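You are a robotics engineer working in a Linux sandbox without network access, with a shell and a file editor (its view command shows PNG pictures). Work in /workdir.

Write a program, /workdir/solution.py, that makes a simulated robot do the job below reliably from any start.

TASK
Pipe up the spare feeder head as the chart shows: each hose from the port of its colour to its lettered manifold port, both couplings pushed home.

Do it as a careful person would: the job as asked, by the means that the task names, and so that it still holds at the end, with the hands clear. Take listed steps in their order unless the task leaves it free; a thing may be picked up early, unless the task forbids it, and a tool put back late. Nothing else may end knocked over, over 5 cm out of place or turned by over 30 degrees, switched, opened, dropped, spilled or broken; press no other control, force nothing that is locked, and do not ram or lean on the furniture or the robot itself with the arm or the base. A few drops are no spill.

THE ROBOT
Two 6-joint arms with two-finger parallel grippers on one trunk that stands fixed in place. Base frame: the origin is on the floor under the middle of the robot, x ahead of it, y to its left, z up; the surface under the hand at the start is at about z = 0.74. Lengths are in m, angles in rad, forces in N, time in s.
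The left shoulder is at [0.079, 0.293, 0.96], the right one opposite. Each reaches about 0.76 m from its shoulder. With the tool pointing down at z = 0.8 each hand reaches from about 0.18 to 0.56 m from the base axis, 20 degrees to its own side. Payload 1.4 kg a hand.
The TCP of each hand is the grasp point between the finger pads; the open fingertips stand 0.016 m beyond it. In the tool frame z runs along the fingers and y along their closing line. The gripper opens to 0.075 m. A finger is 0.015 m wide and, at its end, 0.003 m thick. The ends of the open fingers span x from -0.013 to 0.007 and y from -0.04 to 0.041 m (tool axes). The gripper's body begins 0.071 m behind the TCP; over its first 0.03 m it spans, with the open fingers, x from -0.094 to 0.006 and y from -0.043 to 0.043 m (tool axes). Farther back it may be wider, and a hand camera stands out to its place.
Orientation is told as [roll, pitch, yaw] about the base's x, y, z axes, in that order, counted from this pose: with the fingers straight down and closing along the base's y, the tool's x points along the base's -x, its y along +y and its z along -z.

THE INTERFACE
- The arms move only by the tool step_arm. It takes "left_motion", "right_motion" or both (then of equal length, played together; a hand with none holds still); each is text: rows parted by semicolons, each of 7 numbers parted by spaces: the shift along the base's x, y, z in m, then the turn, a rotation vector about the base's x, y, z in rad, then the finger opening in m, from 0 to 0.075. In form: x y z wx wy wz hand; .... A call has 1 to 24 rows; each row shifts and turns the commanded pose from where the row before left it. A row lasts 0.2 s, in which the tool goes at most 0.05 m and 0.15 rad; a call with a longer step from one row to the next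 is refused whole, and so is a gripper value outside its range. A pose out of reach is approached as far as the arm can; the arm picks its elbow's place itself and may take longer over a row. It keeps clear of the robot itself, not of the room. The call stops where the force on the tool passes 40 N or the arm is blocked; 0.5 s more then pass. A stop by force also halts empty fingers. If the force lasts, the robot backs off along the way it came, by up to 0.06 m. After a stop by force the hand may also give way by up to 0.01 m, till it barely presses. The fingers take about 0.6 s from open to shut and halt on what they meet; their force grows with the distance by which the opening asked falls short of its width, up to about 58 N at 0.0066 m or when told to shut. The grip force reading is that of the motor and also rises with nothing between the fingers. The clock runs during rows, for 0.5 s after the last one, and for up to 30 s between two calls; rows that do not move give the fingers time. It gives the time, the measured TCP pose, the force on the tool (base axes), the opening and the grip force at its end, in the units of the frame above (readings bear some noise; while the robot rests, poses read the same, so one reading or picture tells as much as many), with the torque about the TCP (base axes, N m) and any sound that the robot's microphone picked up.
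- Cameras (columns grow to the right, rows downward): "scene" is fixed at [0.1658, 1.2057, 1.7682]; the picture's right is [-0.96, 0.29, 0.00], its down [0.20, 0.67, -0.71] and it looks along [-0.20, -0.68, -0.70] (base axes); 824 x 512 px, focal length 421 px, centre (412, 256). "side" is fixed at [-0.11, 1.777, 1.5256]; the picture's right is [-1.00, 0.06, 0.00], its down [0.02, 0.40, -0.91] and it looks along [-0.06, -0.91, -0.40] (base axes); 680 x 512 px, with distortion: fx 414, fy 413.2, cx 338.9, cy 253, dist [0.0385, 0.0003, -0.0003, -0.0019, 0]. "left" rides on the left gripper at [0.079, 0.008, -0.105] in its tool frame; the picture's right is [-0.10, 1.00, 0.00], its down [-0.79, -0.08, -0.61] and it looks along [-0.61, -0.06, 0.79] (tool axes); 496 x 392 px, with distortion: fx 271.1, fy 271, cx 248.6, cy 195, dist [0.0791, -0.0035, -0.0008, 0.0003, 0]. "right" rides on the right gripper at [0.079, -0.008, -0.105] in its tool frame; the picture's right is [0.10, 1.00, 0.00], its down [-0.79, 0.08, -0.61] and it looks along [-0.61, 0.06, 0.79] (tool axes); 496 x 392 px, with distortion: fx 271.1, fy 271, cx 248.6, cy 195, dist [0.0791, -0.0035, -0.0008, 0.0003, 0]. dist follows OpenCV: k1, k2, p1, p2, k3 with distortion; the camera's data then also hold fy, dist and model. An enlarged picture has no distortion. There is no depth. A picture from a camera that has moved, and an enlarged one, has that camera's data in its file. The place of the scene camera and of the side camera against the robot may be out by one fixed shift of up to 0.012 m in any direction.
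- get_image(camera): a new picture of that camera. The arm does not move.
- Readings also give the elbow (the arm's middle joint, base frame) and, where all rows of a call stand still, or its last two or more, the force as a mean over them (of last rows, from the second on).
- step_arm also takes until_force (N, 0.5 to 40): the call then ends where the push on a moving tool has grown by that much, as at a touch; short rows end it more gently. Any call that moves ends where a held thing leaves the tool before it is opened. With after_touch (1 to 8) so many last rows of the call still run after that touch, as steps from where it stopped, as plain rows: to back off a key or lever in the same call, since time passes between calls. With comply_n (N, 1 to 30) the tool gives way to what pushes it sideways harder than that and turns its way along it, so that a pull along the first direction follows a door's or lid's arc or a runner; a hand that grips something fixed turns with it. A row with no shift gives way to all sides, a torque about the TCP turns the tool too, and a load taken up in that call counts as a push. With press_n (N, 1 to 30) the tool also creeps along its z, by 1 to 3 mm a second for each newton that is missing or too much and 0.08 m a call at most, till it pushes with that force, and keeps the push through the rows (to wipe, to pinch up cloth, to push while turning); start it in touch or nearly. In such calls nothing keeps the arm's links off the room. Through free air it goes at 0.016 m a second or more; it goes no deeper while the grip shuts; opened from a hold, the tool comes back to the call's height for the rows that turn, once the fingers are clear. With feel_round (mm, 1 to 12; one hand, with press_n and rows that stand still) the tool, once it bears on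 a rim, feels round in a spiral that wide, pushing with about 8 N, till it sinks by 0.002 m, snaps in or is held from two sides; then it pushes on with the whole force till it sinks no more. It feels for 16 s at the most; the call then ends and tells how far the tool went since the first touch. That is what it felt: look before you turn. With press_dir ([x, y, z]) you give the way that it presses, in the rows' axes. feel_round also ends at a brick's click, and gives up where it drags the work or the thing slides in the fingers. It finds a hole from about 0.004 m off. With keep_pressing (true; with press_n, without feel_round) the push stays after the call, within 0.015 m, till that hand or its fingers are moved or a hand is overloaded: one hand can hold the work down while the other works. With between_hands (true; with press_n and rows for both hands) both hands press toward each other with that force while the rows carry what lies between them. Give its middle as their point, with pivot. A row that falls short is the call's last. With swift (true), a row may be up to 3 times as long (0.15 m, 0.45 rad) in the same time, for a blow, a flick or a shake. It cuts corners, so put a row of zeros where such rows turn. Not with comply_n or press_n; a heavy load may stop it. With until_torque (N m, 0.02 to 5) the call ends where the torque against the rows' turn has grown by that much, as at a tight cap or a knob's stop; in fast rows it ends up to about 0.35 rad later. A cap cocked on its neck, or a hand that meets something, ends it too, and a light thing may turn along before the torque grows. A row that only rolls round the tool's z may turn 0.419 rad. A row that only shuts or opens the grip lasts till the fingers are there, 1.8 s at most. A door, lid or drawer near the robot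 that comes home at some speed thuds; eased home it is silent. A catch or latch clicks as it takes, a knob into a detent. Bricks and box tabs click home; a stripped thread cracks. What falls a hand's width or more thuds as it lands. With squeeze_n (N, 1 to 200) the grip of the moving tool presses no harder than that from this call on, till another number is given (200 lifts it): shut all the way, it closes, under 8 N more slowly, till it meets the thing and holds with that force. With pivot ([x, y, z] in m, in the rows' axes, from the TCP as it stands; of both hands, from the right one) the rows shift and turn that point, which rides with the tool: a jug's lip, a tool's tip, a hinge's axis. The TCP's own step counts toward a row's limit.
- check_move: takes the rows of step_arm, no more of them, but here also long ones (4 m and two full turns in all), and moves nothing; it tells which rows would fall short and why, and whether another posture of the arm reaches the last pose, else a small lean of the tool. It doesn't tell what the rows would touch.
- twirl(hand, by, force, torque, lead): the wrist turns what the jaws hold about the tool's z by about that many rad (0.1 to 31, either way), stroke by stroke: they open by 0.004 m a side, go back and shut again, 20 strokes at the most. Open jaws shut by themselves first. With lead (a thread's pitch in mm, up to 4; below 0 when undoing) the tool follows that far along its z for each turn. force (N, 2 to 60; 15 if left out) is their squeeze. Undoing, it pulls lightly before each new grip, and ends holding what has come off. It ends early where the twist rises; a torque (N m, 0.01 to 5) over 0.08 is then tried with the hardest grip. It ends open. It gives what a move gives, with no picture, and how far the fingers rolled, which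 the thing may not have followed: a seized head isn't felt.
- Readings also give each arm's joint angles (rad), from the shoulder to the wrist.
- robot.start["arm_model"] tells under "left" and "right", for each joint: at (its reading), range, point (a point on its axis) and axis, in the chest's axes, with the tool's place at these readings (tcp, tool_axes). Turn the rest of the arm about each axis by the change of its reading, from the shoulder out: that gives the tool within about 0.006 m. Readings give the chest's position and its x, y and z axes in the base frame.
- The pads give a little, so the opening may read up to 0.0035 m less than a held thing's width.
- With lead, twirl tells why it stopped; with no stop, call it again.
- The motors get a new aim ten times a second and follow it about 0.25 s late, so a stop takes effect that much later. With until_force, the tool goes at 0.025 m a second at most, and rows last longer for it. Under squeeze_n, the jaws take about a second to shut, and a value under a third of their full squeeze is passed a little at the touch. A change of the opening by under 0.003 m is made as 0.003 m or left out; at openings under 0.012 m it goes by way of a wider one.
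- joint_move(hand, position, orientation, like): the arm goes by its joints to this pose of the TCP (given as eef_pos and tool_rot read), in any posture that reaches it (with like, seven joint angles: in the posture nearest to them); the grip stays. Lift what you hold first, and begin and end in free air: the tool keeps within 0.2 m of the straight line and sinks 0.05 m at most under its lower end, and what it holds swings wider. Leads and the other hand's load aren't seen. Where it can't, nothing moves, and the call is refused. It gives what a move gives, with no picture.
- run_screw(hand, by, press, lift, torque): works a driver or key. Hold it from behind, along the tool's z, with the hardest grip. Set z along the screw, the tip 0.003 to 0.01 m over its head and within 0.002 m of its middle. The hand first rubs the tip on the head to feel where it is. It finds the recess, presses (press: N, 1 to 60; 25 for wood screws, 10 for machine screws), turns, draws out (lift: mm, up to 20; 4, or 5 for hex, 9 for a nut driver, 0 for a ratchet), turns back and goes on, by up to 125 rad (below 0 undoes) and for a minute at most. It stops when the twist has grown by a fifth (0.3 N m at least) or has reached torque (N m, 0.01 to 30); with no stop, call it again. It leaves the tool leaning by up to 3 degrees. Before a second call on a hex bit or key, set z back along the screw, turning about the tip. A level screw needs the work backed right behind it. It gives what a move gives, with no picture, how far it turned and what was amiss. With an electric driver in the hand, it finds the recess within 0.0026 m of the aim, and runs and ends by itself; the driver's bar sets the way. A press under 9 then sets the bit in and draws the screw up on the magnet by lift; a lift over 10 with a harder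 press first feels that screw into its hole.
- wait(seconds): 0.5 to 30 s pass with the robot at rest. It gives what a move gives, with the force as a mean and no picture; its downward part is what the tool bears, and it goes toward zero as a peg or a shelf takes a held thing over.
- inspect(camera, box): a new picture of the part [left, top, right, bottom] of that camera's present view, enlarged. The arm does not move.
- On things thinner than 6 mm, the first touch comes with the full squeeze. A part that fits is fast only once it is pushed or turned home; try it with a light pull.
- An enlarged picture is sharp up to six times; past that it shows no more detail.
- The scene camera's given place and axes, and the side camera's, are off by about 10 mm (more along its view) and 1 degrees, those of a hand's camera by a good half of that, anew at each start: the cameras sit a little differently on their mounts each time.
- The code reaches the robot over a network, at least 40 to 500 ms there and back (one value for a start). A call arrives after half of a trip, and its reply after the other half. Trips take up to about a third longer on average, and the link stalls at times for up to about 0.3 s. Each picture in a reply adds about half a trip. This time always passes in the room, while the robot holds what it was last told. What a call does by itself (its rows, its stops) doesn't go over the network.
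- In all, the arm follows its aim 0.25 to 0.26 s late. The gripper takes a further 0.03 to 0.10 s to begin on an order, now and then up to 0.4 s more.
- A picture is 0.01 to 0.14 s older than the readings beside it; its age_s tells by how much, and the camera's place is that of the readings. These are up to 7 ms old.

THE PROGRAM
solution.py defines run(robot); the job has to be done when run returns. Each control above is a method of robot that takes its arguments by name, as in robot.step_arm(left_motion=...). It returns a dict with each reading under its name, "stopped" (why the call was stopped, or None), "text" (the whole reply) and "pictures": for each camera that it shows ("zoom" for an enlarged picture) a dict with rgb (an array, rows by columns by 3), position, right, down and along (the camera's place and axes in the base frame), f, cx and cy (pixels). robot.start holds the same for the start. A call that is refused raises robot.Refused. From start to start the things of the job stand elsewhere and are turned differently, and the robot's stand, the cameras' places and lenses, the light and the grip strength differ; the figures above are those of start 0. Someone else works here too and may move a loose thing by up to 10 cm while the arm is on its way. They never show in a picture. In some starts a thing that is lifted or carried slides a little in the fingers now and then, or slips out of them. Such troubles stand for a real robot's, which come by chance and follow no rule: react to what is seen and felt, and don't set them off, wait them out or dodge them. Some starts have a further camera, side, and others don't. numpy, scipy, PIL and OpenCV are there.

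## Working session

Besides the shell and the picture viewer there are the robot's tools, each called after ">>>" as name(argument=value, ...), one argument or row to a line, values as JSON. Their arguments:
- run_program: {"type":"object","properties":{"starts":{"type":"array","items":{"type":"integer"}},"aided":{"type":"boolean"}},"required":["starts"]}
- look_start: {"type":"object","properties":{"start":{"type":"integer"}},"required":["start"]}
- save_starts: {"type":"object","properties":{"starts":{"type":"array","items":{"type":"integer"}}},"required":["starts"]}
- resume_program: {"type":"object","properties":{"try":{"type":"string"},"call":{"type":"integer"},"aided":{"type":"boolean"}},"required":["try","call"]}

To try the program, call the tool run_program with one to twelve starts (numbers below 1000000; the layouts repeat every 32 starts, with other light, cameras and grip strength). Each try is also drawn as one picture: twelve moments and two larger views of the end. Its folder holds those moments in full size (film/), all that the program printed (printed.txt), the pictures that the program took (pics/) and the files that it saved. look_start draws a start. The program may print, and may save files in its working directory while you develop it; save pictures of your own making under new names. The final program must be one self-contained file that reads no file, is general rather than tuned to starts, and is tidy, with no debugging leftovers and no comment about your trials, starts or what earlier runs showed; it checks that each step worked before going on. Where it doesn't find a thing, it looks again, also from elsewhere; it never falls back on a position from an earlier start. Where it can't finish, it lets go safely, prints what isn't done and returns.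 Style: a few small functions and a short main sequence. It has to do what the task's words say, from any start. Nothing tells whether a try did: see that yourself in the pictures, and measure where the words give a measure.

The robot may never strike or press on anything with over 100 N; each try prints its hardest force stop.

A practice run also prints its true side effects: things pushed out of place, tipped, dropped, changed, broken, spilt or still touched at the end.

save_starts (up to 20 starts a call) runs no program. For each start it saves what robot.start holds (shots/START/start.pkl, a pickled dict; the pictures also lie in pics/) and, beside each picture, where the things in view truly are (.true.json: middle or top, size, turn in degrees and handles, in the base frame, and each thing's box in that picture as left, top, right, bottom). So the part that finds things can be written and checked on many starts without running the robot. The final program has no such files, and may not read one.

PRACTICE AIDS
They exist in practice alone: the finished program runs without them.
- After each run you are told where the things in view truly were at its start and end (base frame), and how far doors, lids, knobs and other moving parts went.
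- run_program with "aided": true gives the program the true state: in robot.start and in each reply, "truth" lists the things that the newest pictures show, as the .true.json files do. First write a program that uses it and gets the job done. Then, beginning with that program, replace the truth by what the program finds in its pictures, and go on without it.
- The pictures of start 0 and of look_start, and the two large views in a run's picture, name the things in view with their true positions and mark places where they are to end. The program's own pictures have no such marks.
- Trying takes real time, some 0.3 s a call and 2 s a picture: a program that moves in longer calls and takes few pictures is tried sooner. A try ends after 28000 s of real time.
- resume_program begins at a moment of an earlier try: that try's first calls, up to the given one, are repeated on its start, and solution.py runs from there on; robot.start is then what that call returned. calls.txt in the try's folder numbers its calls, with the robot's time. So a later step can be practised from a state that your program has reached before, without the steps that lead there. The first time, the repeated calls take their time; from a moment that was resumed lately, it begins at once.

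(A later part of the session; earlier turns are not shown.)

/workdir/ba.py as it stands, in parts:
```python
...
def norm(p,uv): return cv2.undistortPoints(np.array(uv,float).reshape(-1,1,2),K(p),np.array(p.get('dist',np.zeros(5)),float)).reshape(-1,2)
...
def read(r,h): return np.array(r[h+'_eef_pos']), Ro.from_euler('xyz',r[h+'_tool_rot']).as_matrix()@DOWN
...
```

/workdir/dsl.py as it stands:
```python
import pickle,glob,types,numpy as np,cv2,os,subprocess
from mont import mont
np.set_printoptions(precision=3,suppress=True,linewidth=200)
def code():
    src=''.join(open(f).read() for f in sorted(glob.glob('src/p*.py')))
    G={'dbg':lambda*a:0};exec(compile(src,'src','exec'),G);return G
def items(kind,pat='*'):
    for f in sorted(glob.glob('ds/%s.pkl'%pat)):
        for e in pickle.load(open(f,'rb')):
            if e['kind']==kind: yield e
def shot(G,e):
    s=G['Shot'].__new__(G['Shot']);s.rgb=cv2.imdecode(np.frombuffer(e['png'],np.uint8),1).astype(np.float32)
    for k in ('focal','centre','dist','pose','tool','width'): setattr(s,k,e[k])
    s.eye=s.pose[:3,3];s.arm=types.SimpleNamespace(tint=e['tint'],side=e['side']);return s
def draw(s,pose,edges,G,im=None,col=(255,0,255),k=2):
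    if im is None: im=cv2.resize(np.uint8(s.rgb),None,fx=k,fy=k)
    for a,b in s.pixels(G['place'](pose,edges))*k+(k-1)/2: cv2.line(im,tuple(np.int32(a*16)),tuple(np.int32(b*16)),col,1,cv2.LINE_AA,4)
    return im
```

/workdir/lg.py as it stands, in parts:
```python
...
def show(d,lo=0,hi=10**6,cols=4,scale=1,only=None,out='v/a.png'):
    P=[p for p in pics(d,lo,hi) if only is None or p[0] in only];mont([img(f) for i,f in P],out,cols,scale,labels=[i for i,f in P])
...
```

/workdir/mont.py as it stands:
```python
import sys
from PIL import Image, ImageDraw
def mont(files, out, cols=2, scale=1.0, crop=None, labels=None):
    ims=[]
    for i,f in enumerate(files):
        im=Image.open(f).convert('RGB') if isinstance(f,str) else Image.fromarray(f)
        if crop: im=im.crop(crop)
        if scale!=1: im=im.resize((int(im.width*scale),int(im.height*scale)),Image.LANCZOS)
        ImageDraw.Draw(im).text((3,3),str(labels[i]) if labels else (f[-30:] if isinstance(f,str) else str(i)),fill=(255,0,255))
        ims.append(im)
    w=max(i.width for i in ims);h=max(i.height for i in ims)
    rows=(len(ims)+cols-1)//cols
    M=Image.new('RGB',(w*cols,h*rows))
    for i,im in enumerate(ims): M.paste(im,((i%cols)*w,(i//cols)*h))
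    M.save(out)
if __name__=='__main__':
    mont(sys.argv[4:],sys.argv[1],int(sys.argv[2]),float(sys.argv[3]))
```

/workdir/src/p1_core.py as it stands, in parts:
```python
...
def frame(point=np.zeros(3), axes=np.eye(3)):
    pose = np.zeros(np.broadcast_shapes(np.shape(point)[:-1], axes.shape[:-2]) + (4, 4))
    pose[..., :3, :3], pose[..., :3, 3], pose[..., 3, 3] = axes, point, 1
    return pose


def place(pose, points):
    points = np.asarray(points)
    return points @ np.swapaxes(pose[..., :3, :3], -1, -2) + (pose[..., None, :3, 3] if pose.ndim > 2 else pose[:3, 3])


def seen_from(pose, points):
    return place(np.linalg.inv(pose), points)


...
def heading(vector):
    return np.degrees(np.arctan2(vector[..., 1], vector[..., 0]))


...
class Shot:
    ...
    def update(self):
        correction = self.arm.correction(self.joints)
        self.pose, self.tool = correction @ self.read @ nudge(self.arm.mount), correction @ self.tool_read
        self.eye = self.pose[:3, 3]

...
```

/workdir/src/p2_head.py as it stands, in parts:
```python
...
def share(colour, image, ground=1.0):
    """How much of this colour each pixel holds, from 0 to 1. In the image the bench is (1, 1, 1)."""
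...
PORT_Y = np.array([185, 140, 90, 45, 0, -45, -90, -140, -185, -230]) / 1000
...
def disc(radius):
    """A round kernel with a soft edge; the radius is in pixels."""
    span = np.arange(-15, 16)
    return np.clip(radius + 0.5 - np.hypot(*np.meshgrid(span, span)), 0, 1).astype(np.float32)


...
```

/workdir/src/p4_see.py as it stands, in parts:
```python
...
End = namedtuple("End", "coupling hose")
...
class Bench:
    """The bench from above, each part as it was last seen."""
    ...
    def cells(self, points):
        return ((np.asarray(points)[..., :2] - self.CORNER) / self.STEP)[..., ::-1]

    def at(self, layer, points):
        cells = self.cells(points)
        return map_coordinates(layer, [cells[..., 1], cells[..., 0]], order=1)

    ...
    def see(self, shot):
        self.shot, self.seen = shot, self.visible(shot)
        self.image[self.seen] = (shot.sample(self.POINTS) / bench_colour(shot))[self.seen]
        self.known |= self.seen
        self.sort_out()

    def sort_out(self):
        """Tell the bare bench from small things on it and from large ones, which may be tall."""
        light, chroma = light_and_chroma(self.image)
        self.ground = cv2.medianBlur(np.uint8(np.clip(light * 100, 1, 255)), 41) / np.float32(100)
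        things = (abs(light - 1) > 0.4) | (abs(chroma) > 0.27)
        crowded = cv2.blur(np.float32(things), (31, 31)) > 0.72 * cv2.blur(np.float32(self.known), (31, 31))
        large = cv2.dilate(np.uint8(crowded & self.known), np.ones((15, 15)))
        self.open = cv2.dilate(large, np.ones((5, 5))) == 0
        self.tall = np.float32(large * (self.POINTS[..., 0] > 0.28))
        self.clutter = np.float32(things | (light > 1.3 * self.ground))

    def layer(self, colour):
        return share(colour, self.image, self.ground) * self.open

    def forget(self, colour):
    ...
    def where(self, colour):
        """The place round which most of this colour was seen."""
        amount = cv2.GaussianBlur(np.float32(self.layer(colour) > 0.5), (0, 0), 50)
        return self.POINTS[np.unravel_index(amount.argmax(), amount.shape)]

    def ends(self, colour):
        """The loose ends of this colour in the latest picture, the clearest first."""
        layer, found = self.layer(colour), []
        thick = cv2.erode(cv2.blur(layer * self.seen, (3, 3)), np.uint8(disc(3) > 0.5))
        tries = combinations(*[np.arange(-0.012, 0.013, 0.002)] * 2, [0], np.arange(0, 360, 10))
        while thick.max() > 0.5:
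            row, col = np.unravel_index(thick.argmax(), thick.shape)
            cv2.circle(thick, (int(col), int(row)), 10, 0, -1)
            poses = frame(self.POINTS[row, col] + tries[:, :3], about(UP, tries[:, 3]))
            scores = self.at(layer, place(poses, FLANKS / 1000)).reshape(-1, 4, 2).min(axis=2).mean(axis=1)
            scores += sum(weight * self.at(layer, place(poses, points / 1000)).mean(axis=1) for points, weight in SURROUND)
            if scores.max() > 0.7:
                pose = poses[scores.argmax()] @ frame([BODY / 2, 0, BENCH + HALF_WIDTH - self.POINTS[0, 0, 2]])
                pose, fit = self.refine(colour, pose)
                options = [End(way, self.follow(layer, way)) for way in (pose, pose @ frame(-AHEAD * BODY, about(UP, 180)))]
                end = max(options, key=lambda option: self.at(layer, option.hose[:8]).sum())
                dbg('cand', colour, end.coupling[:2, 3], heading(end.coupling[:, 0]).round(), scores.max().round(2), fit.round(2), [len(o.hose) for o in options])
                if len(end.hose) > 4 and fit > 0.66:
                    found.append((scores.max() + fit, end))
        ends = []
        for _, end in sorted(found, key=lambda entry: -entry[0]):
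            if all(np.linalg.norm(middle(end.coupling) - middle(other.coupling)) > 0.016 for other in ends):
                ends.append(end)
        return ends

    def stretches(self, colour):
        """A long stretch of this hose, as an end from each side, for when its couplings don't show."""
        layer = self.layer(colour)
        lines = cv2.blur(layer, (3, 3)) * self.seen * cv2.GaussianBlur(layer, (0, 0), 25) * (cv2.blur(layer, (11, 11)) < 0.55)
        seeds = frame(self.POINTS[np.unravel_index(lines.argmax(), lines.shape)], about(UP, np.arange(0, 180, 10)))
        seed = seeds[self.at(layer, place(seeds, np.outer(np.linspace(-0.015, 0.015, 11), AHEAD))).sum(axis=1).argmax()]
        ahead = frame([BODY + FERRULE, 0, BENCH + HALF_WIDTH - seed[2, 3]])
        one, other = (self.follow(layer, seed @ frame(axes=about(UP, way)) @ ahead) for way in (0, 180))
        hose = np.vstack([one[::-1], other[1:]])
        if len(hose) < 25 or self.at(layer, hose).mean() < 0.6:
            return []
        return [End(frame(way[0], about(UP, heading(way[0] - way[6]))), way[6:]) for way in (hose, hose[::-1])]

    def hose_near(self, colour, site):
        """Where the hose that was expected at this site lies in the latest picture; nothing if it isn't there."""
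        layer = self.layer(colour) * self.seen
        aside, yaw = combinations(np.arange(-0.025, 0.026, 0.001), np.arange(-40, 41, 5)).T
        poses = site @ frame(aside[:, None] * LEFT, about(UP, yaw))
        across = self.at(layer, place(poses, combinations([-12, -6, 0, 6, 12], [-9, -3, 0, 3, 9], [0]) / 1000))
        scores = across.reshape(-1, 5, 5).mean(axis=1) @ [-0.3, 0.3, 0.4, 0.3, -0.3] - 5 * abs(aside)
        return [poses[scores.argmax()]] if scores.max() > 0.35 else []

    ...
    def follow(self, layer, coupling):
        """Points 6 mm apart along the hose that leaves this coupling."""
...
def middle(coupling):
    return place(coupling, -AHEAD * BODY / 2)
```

View /workdir/v/a.png

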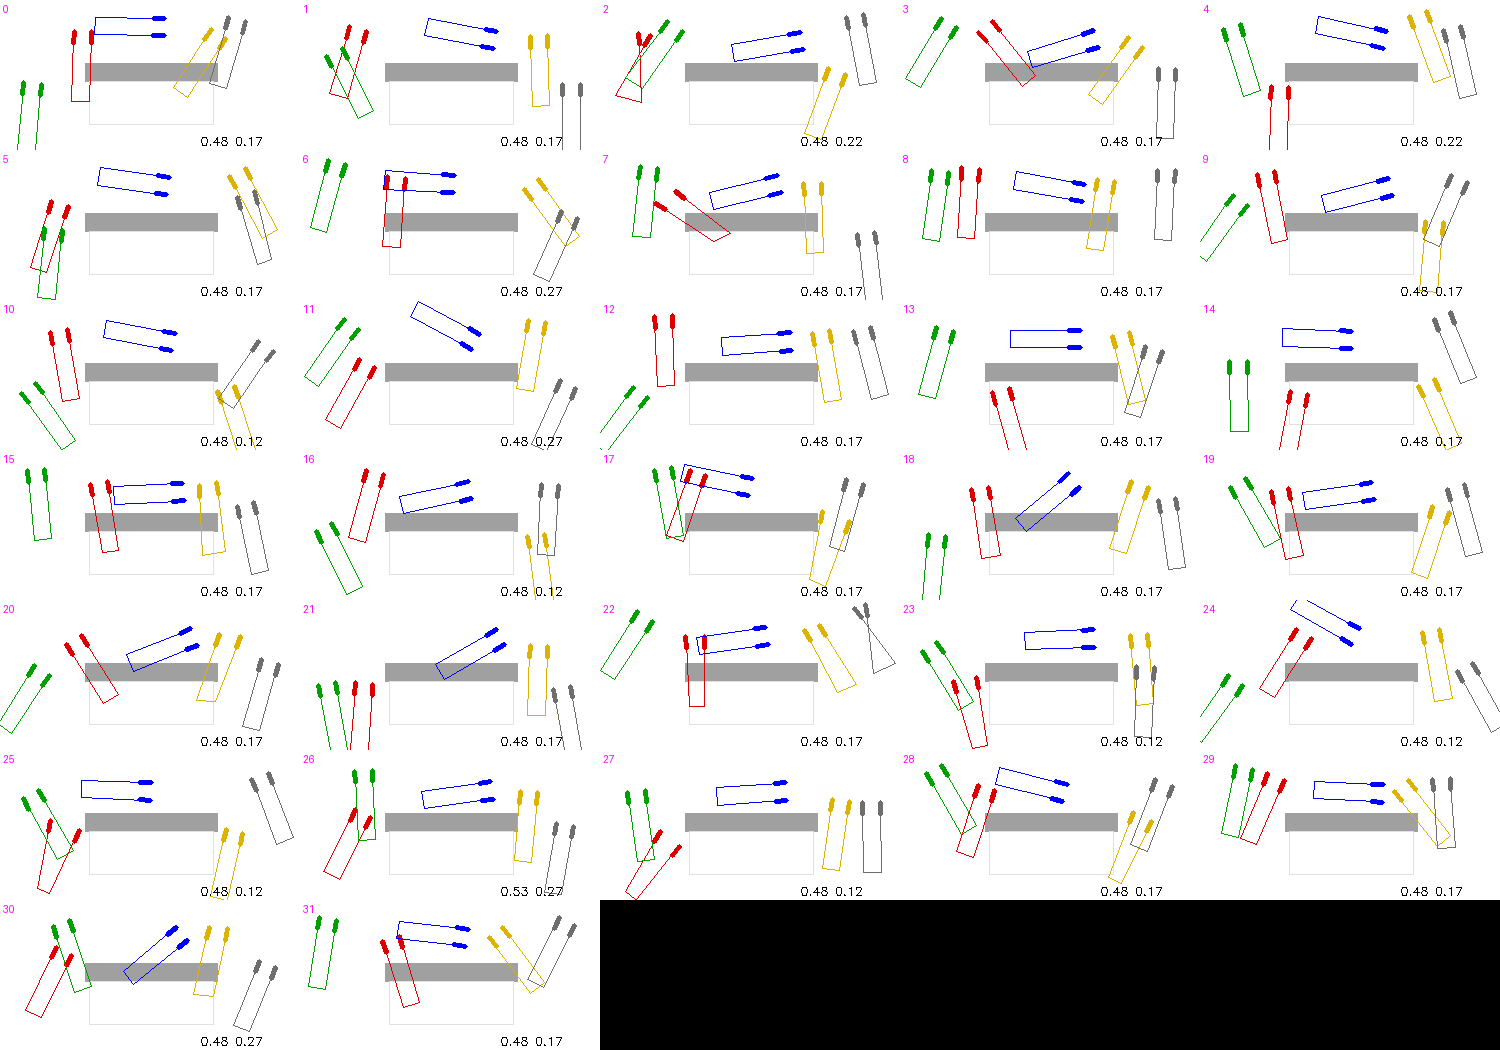

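```bash
cd /workdir && mkdir -p old/v2 && cp src/*.py old/v2/
python - <<'E'
import re
s=open('src/p4_see.py').read()
s=s.replace('''        large = cv2.dilate(np.uint8(crowded & self.known), np.ones((15, 15)))
''','''        large = cv2.dilate(cv2.erode(np.uint8(crowded & self.known), np.ones((9, 9))), np.ones((23, 23)))
''')
s=s.replace('''    def layer(self, colour):
        return share(colour, self.image, self.ground) * self.open
''','''    def taken(self):
        """Where not to lay anything: on other things, before the plugged ports, and on what hasn't been seen."""
        x, y, _ = np.moveaxis(seen_from(self.head, self.POINTS), -1, 0)
        plugged = PORT_Y[list(self.plugged)]
        piped = (abs(x + 0.08) < 0.08) & (y > min(plugged, default=1) - 0.005) & (y < max(plugged, default=-1) + 0.005)
        return cv2.blur(np.float32(self.clutter + self.tall + 0.2 * piped + 0.05 * ~self.known), (7, 7))

    def layer(self, colour):
        return share(colour, self.image, self.ground) * self.open

    def strands(self, colour):
        """The layer of a colour without patches that are too wide for a hose."""
        layer = self.layer(colour)
        return layer * (cv2.dilate(cv2.erode(layer, np.uint8(disc(6.5))), np.uint8(disc(10))) < 0.4)
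''')
s=s.replace('''        amount = cv2.GaussianBlur(np.float32(self.layer(colour) > 0.5), (0, 0), 50)
''','''        amount = cv2.GaussianBlur(np.float32(self.strands(colour) > 0.5), (0, 0), 50, borderType=cv2.BORDER_CONSTANT)
''')
s=s.replace('''        layer, found = self.layer(colour), []
        thick = cv2.erode(cv2.blur(layer * self.seen, (3, 3)), np.uint8(disc(3) > 0.5))
''','''        layer, strands, found = self.layer(colour), self.strands(colour), []
        thick = cv2.erode(cv2.morphologyEx(layer * self.seen, cv2.MORPH_CLOSE, np.uint8(disc(3.5))), np.uint8(disc(3.5)))
''')
s=s.replace("End(way, self.follow(layer, way))","End(way, self.follow(strands, way))")
s=s.replace("if len(end.hose) > 4 and fit > 0.66:","if len(end.hose) > 4 and fit > 0.55:")
s=s.replace('''for when its couplings don't show."""
        layer = self.layer(colour)''','''for when its couplings don't show."""
        layer = self.strands(colour)''')
s=s.replace("layer = self.layer(colour) * self.seen\n        aside","layer = self.strands(colour) * self.seen\n        aside")
open('src/p4_see.py','w').write(s)
E
cat > ev.py <<'E'
from dsl import *
import sys,time,collections
G=code();globals().update(G)
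cands=[];G['dbg']=lambda *a:cands.append(a)
step,off=int(sys.argv[1]),int(sys.argv[2]);pat=sys.argv[3] if len(sys.argv)>3 else '*'
n=collections.Counter();I=[];Lb=[];Q=[]
for i,e in enumerate(items('see',pat)):
    if i%step!=off or e['truth'] is None: continue
    s=shot(G,e);b=Bench(e['head']);b.plugged=e['plugged'];b.see(s)
    hd=e['head'];Cy=min((.122,.172,.222,.272),key=lambda y:abs(y-hd[1,3]));true_head=frame([.478,Cy,.78]);M=hd@np.linalg.inv(true_head)
    inside=cv2.erode(np.uint8(b.seen),np.ones((37,37)))
    for c in ('red','green','blue','yellow','white'):
        T=[t for t in e['truth'] if t['name']==c+' coupling'];P=[place(M,t['centre']) for t in T]
        E=b.ends(c)
        def crop(p,lab):
            cx,cy=np.int32(b.cells(p));im=np.uint8(np.clip(b.image*110,0,255))*(0.5+0.5*b.seen[...,None])
            im=cv2.getRectSubPix(np.uint8(im),(80,80),(float(cx),float(cy)));l=cv2.getRectSubPix(np.uint8(b.layer(c)*255),(80,80),(float(cx),float(cy)))
            I.append(cv2.resize(np.hstack([im,np.dstack([l]*3)])[::-1,::-1],(240,120)));Lb.append('%s %s %s:%d'%(lab,c[0],e['run'][9:],e['n']))
        for t,p in zip(T,P):
            if t['centre'][2]<0.753 and b.at(inside,p[None])[0]>0.5:
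                d=[np.linalg.norm((middle(x.coupling)-p)[:2]) for x in E]
                if min(d,default=1)<0.025:
                    x=E[int(np.argmin(d))];a=(heading(x.coupling[:,0])-heading(M[:,0])-t['yaw'])%180-90
                    n['hit' if abs(a)<15 else 'turned']+=1
                    if abs(a)>=15: crop(p,'turn%d'%a)
                else: n['miss']+=1;crop(p,'miss')
        for x in E:
            if min([np.linalg.norm((middle(x.coupling)-p)[:2]) for p in P],default=1)>0.03: n['false']+=1;crop(middle(x.coupling),'FALSE')
print(dict(n));mont(I[:36],'v/e%d.png'%off,6,1,labels=Lb[:36])
E
export OMP_NUM_THREADS=1 OPENBLAS_NUM_THREADS=1; (python ev.py 6 0 &  python ev.py 6 3; wait) 2>&1 | tail -5
```

```text
{'hit': 78, 'false': 15, 'miss': 5, 'turned': 1}
{'hit': 86, 'false': 38, 'miss': 3, 'turned': 1}
```

```bash
cd /workdir && python -c "
import cv2,numpy as np
a,b=cv2.imread('v/e0.png'),cv2.imread('v/e3.png');cv2.imwrite('v/a.png',np.vstack([a,b]))"
```

```text
(no output)
```

View /workdir/v/a.png

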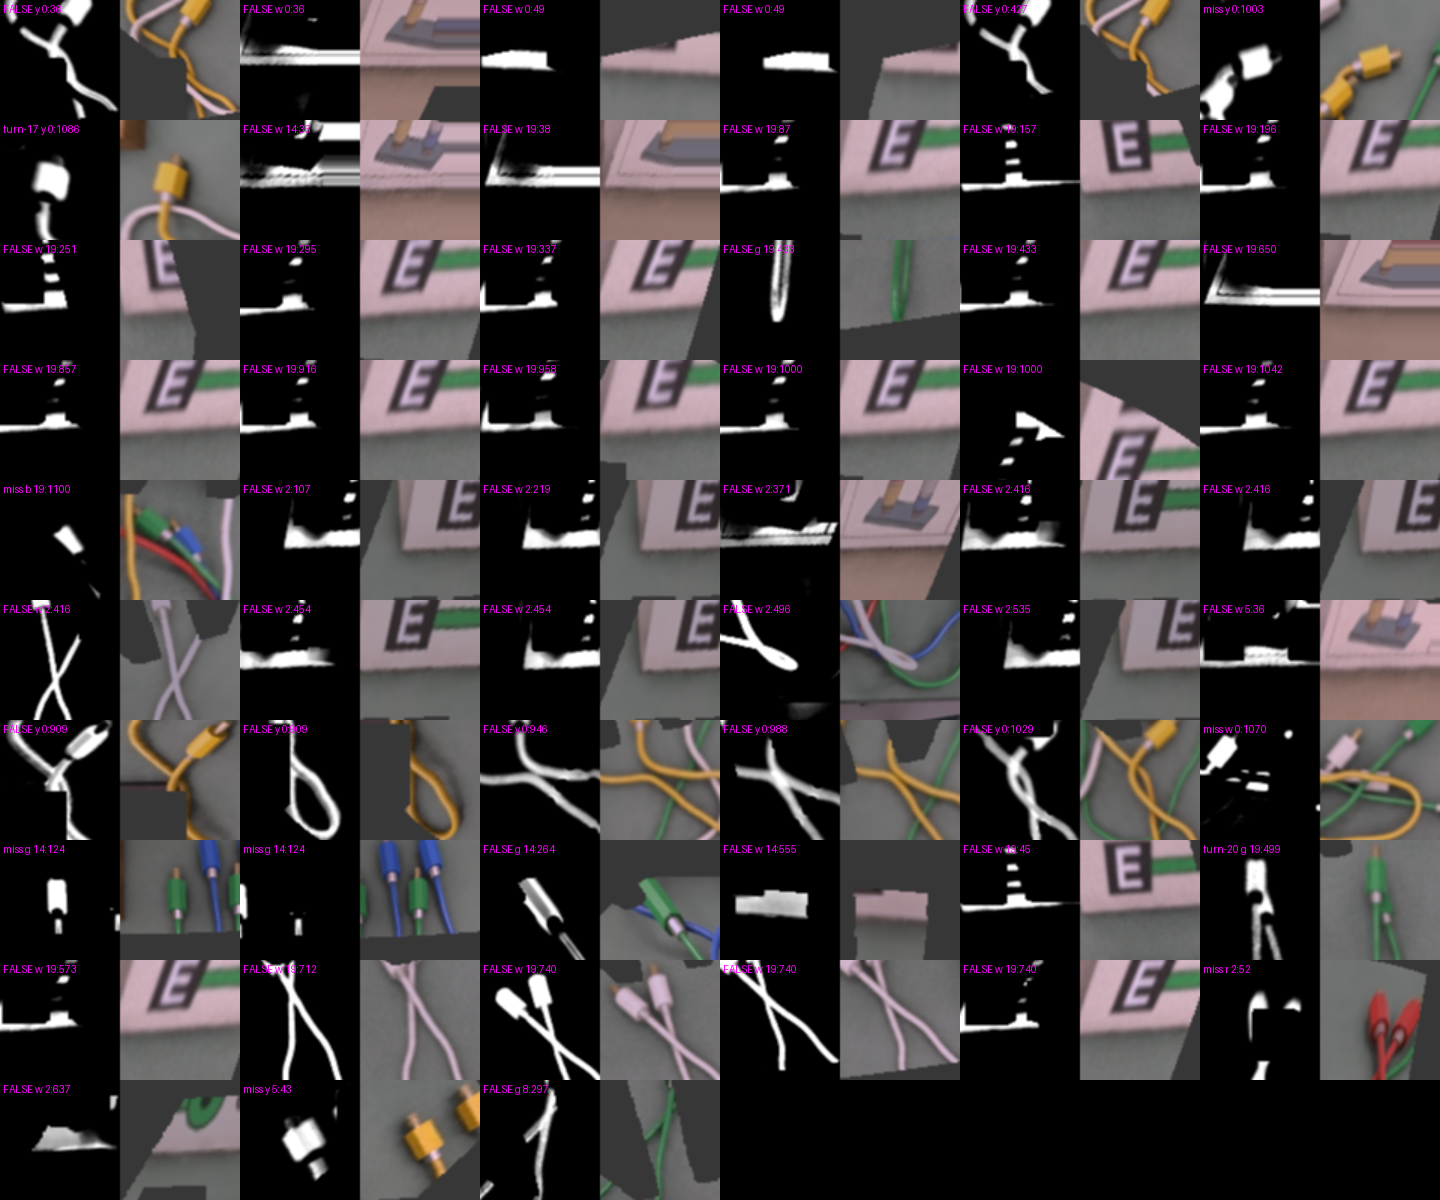

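```bash
cd /workdir && wc -l src/*.py exp.py && cat src/p1_core.py
```

```text
   54 src/dev.py
  262 src/p1_core.py
  273 src/p2_head.py
   79 src/p3_fit.py
  164 src/p4_see.py
  125 src/p5_grasp.py
  343 src/p6_job.py
    0 exp.py
 1300 total
"""Pipe up the feeder head: five hoses, each from its coloured port to its lettered port."""
from collections import namedtuple
from copy import copy

import cv2
import numpy as np
from scipy.ndimage import gaussian_filter1d, map_coordinates
from scipy.optimize import least_squares
from scipy.spatial.transform import Rotation

BENCH = 0.74
AHEAD, LEFT, UP = np.eye(3)
FINGERS_DOWN = np.diag([-1.0, 1.0, -1.0])


class Failure(Exception):
    """The job can't go on."""


# ---------------------------------------------------------------- geometry (of single poses or arrays of them)

def turn(vector):
    vector = np.asarray(vector, float)
    return Rotation.from_rotvec(vector.reshape(-1, 3)).as_matrix().reshape(*vector.shape, 3)


def about(axis, degrees):
    return turn(np.radians(degrees)[..., None] * axis)


def unit(vector):
    return vector / np.linalg.norm(vector, axis=-1, keepdims=True)


def frame(point=np.zeros(3), axes=np.eye(3)):
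    pose = np.zeros(np.broadcast_shapes(np.shape(point)[:-1], axes.shape[:-2]) + (4, 4))
    pose[..., :3, :3], pose[..., :3, 3], pose[..., 3, 3] = axes, point, 1
    return pose


def place(pose, points):
    points = np.asarray(points)
    return points @ np.swapaxes(pose[..., :3, :3], -1, -2) + (pose[..., None, :3, 3] if pose.ndim > 2 else pose[:3, 3])


def seen_from(pose, points):
    return place(np.linalg.inv(pose), points)


def nudge(six):
    """The pose for a shift and a rotation vector."""
    return frame(six[:3], turn(six[3:6]))


def change(start, end):
    """The shift and the rotation vector, in base axes, from one pose to another."""
    spin = end[..., :3, :3] @ np.swapaxes(start[..., :3, :3], -1, -2)
    vector = Rotation.from_matrix(spin.reshape(-1, 3, 3)).as_rotvec().reshape(spin.shape[:-1])
    return np.concatenate([end[..., :3, 3] - start[..., :3, 3], vector], axis=-1)


def rows_for(six, pace):
    count = int(max(np.linalg.norm(six[:3]) / pace, np.linalg.norm(six[3:]) / 0.14)) + 1
    return [six / count] * count


def shifted(pose, by):
    return frame(by) @ pose


def heading(vector):
    return np.degrees(np.arctan2(vector[..., 1], vector[..., 0]))


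def hand_axes(yaw, tilt):
    """Fingers down, leant forward by tilt, then turned about the vertical by yaw (degrees)."""
    return about(UP, yaw) @ about(-LEFT, tilt) @ FINGERS_DOWN


def combinations(*values):
    """Every combination of these values, one in each row."""
    return np.reshape(np.meshgrid(*values, indexing="ij"), (len(values), -1)).T


def grid(us, vs):
    """Points (u, v, 0), with u along the rows and v along the columns."""
    return combinations(us, vs, [0]).reshape(len(us), len(vs), 3)


# ---------------------------------------------------------------- arms and cameras

WIDE = 0.075
CAMERA = np.array([0.079, 0, -0.105])
SAFE_HEIGHT = 0.89


class Arm:
    """One arm. Poses are true ones: the calibrated joint offsets are applied to the readings."""
    JOINTS = [0, 1, 3, 4, 5, 6]

    def __init__(self, robot, side):
        self.robot, self.side, self.sign = robot, side, 1 if side == "left" else -1
        model, chest = robot.start["arm_model"][side], np.array(robot.start["chest position"])
        self.rest, limits, points, axes = (
            np.array(model[key])[self.JOINTS] for key in ("at", "range", "point", "axis"))
        self.points, self.axes = points + chest, unit(axes)
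        self.low, self.high = np.maximum(limits[:, 0] + 0.06, [-9, -9, 0.5, -9, -9, -9]), limits[:, 1] - 0.06
        self.tool = frame(chest + model["tcp"], Rotation.from_matrix(np.transpose(model["tool_axes"])).as_matrix())
        self.offsets, self.mount, self.play_angle = np.zeros(6), np.zeros(6), 0.0
        self.grip, self.tint, self.shot = WIDE, None, None
        self.take(robot.start)

    def take(self, reply):
        self.reply = reply
        self.joints = np.array(reply[self.side + "_joint angles"])[self.JOINTS]
        self.read = frame(reply[self.side + "_eef_pos"],
                          Rotation.from_euler("xyz", reply[self.side + "_tool_rot"]).as_matrix() @ FINGERS_DOWN)
        self.width = reply[self.side + "_width"]
        self.force = np.array(reply[self.side + "_force"])

    def chain(self, joints):
        """The tool's pose, and a point on each joint's axis with that axis."""
        spins = turn(self.axes * (joints - self.rest)[..., None])
        links = frame(self.points - (spins @ self.points[..., None])[..., 0], spins)
        for i in range(1, 6):
            links[..., i, :, :] = links[..., i - 1, :, :] @ links[..., i, :, :]
        points, axes = ((links[..., :3, :3] @ rest[..., None])[..., 0] for rest in (self.points, self.axes))
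        return links[..., 5, :, :] @ self.tool, points + links[..., :3, 3], axes

    def correction(self, joints):
        """What takes a pose as read at these joint angles to the true one."""
        read, points, axes = self.chain(joints)
        weight = np.cross(place(read, [-0.035, 0, -0.13]) - points[4], -UP) @ axes[4]
        slack = np.eye(6)[4] * self.play_angle * np.tanh(weight / 0.004)
        return self.chain(joints + self.offsets + slack)[0] @ np.linalg.inv(read)

    @property
    def pose(self):
        return self.correction(self.joints) @ self.read

    def solve(self, poses, lever=0.2):
        """The joint readings that come nearest to these poses, and whether they reach them."""
        joints = np.zeros(poses.shape[:-2] + (6,)) + [0, 0.6, 1.5, 0.8, 1.57, 0]
        joints[..., 0] = np.radians(heading(poses[..., :3, 3] - self.points[0])) * self.axes[0, 2]
        weights = np.repeat([1, lever], 3)
        for _ in range(25):
            now, points, axes = self.chain(joints + self.offsets)
            miss = change(now, poses) * weights
            slopes = np.concatenate([np.cross(axes, now[..., None, :3, 3] - points), axes], axis=-1) * weights
            pull = (slopes @ miss[..., None])[..., 0]
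            free = np.where(pull > 0, joints < self.high, joints > self.low)[..., None]
            normal = slopes * free @ np.swapaxes(slopes * free, -1, -2) + 3e-4 * np.eye(6)
            step = np.linalg.solve(normal, pull[..., None] * free)[..., 0]
            step /= np.maximum(1, np.abs(step).max(axis=-1, keepdims=True) / 0.5)
            joints = np.clip(joints + step, self.low, self.high)
        return joints, np.linalg.norm(miss, axis=-1) < 0.0005

    def reaches(self, poses):
        return self.solve(poses)[1]

    def nearest(self, pose):
        """This pose, or the nearest that the arm can take."""
        return self.chain(self.solve(pose, lever=0.05)[0] + self.offsets)[0]

    def play(self, rows, **options):
        """Run rows of a shift and a turn each. False if they were stopped."""
        for first in range(0, len(rows), 24):
            text = ";".join(" ".join("%.5f" % v for v in (*row, self.grip)) for row in rows[first:first + 24])
            self.take(self.robot.step_arm(**{self.side + "_motion": text}, **options))
            if self.reply["stopped"]:
                return False
        return True

    def move(self, *poses, pace=0.045):
        """Go through these poses in straight lines, at pace metres a row, and ease into the last."""
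        rows, last = [], self.read
        for pose, joints in zip(poses, self.solve(np.array(poses))[0]):
            goal = np.linalg.inv(self.correction(joints)) @ pose
            rows += rows_for(change(last, goal), pace)
            last = goal
        return self.play(rows[:-1] + [rows[-1] * part for part in (0.55, 0.27, 0.12, 0.06, 0)])

    def route(self, *stops):
        """Poses that lead the joints evenly through these stops, or as near to them as they can come."""
        path = np.vstack([self.joints, self.solve(np.array(stops), lever=0.05)[0]])
        legs = [np.linspace(a, b, int(np.abs(b - a).max() / 0.27) + 2)[1:] for a, b in zip(path, path[1:])]
        return list(self.chain(np.vstack(legs) + self.offsets)[0])

    def travel(self, pose, *then):
        """Go to this pose by way of the free air over the bench, then through the others."""
        ends = [shifted(end, UP * max(0, SAFE_HEIGHT - end[2, 3])) for end in (self.pose, pose)]
        near = np.linalg.norm(change(*ends)[:2]) < 0.04 and np.linalg.norm(change(*ends)[3:]) < 0.35
        return self.move(*self.route(*([] if near else ends), pose), *then)

    def set_grip(self, width, **options):
        self.grip = width
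        self.play([np.zeros(6)] * 2, **options)

    def park(self):
        home = frame([0.22, 0.48 * self.sign, 1.0], hand_axes(40 * self.sign, 6))
        if np.linalg.norm(change(self.pose, home)[:3]) > 0.03:
            self.travel(home)

    def look(self, box=None):
        if box is not None:
            return Shot(self, self.robot.inspect(camera=self.side, box=box)["pictures"]["zoom"])
        self.shot = Shot(self, self.robot.get_image(camera=self.side)["pictures"][self.side])
        return self.shot

    def zoom(self, point, half):
        """An enlarged picture round this point, half pixels to each side."""
        spot = self.shot.pixels(place(self.shot.tool, seen_from(self.pose, point)))
        half = np.array([half, 0.8 * half])
        spot = np.clip(spot, half, self.shot.rgb.shape[1::-1] - half)
        return self.look([int(v) for v in (*spot - half, *spot + half)])


class Shot:
    """A picture of a hand camera."""

    def __init__(self, arm, picture):
        self.arm, self.joints, self.tool_read, self.width = arm, arm.joints, arm.read, arm.width
        self.rgb = picture["rgb"].astype(np.float32)
        self.focal = np.array([picture["f"], picture.get("fy", picture["f"])])
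        self.centre = np.array([picture["cx"], picture["cy"]])
        self.dist = np.array(picture.get("dist", np.zeros(5)), float)
        axes = np.transpose([picture["right"], picture["down"], picture["along"]])
        self.read = frame(picture["position"], Rotation.from_matrix(axes).as_matrix())
        self.update()

    def update(self):
        correction = self.arm.correction(self.joints)
        self.pose, self.tool = correction @ self.read @ nudge(self.arm.mount), correction @ self.tool_read
        self.eye = self.pose[:3, 3]

    def pixels(self, points, pose=None):
        local = seen_from(self.pose if pose is None else pose, points)
        depth = np.maximum(local[..., 2], 1e-3)
        x, y = local[..., 0] / depth, local[..., 1] / depth
        k1, k2, p1, p2, k3 = self.dist
        r2 = np.minimum(x * x + y * y, 4)
        gain = 1 + r2 * (k1 + r2 * (k2 + r2 * k3))
        return np.stack([x * gain + 2 * p1 * x * y + p2 * (r2 + 2 * x * x),
                         y * gain + 2 * p2 * x * y + p1 * (r2 + 2 * y * y)], -1) * self.focal + self.centre

    def on_level(self, pixels, height):
        """Where the rays of these pixels meet a level plane."""
        flat = (np.reshape(pixels, (-1, 1, 2)) - self.centre) / self.focal
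        flat = cv2.undistortPoints(flat, np.eye(3), self.dist).reshape(-1, 2)
        rays = np.c_[flat, np.ones(len(flat))] @ self.pose[:3, :3].T
        return self.eye + rays * (height - self.eye[2]) / rays[:, 2:]

    def sample(self, points, image=None):
        """The image's values where a grid of points shows; zero outside it."""
        return cv2.remap(self.rgb if image is None else image, np.float32(self.pixels(points)), None, cv2.INTER_LINEAR)


def view_of(target, distance, yaw, tilt, roll=0):
    """A pose from which the target shows in the open part of the picture, clear of the fingers."""
    axes = hand_axes(yaw, tilt) @ about(UP, roll)
    return frame(target - axes @ (np.array([-0.33, 0, 0.94]) * distance + CAMERA), axes)
```

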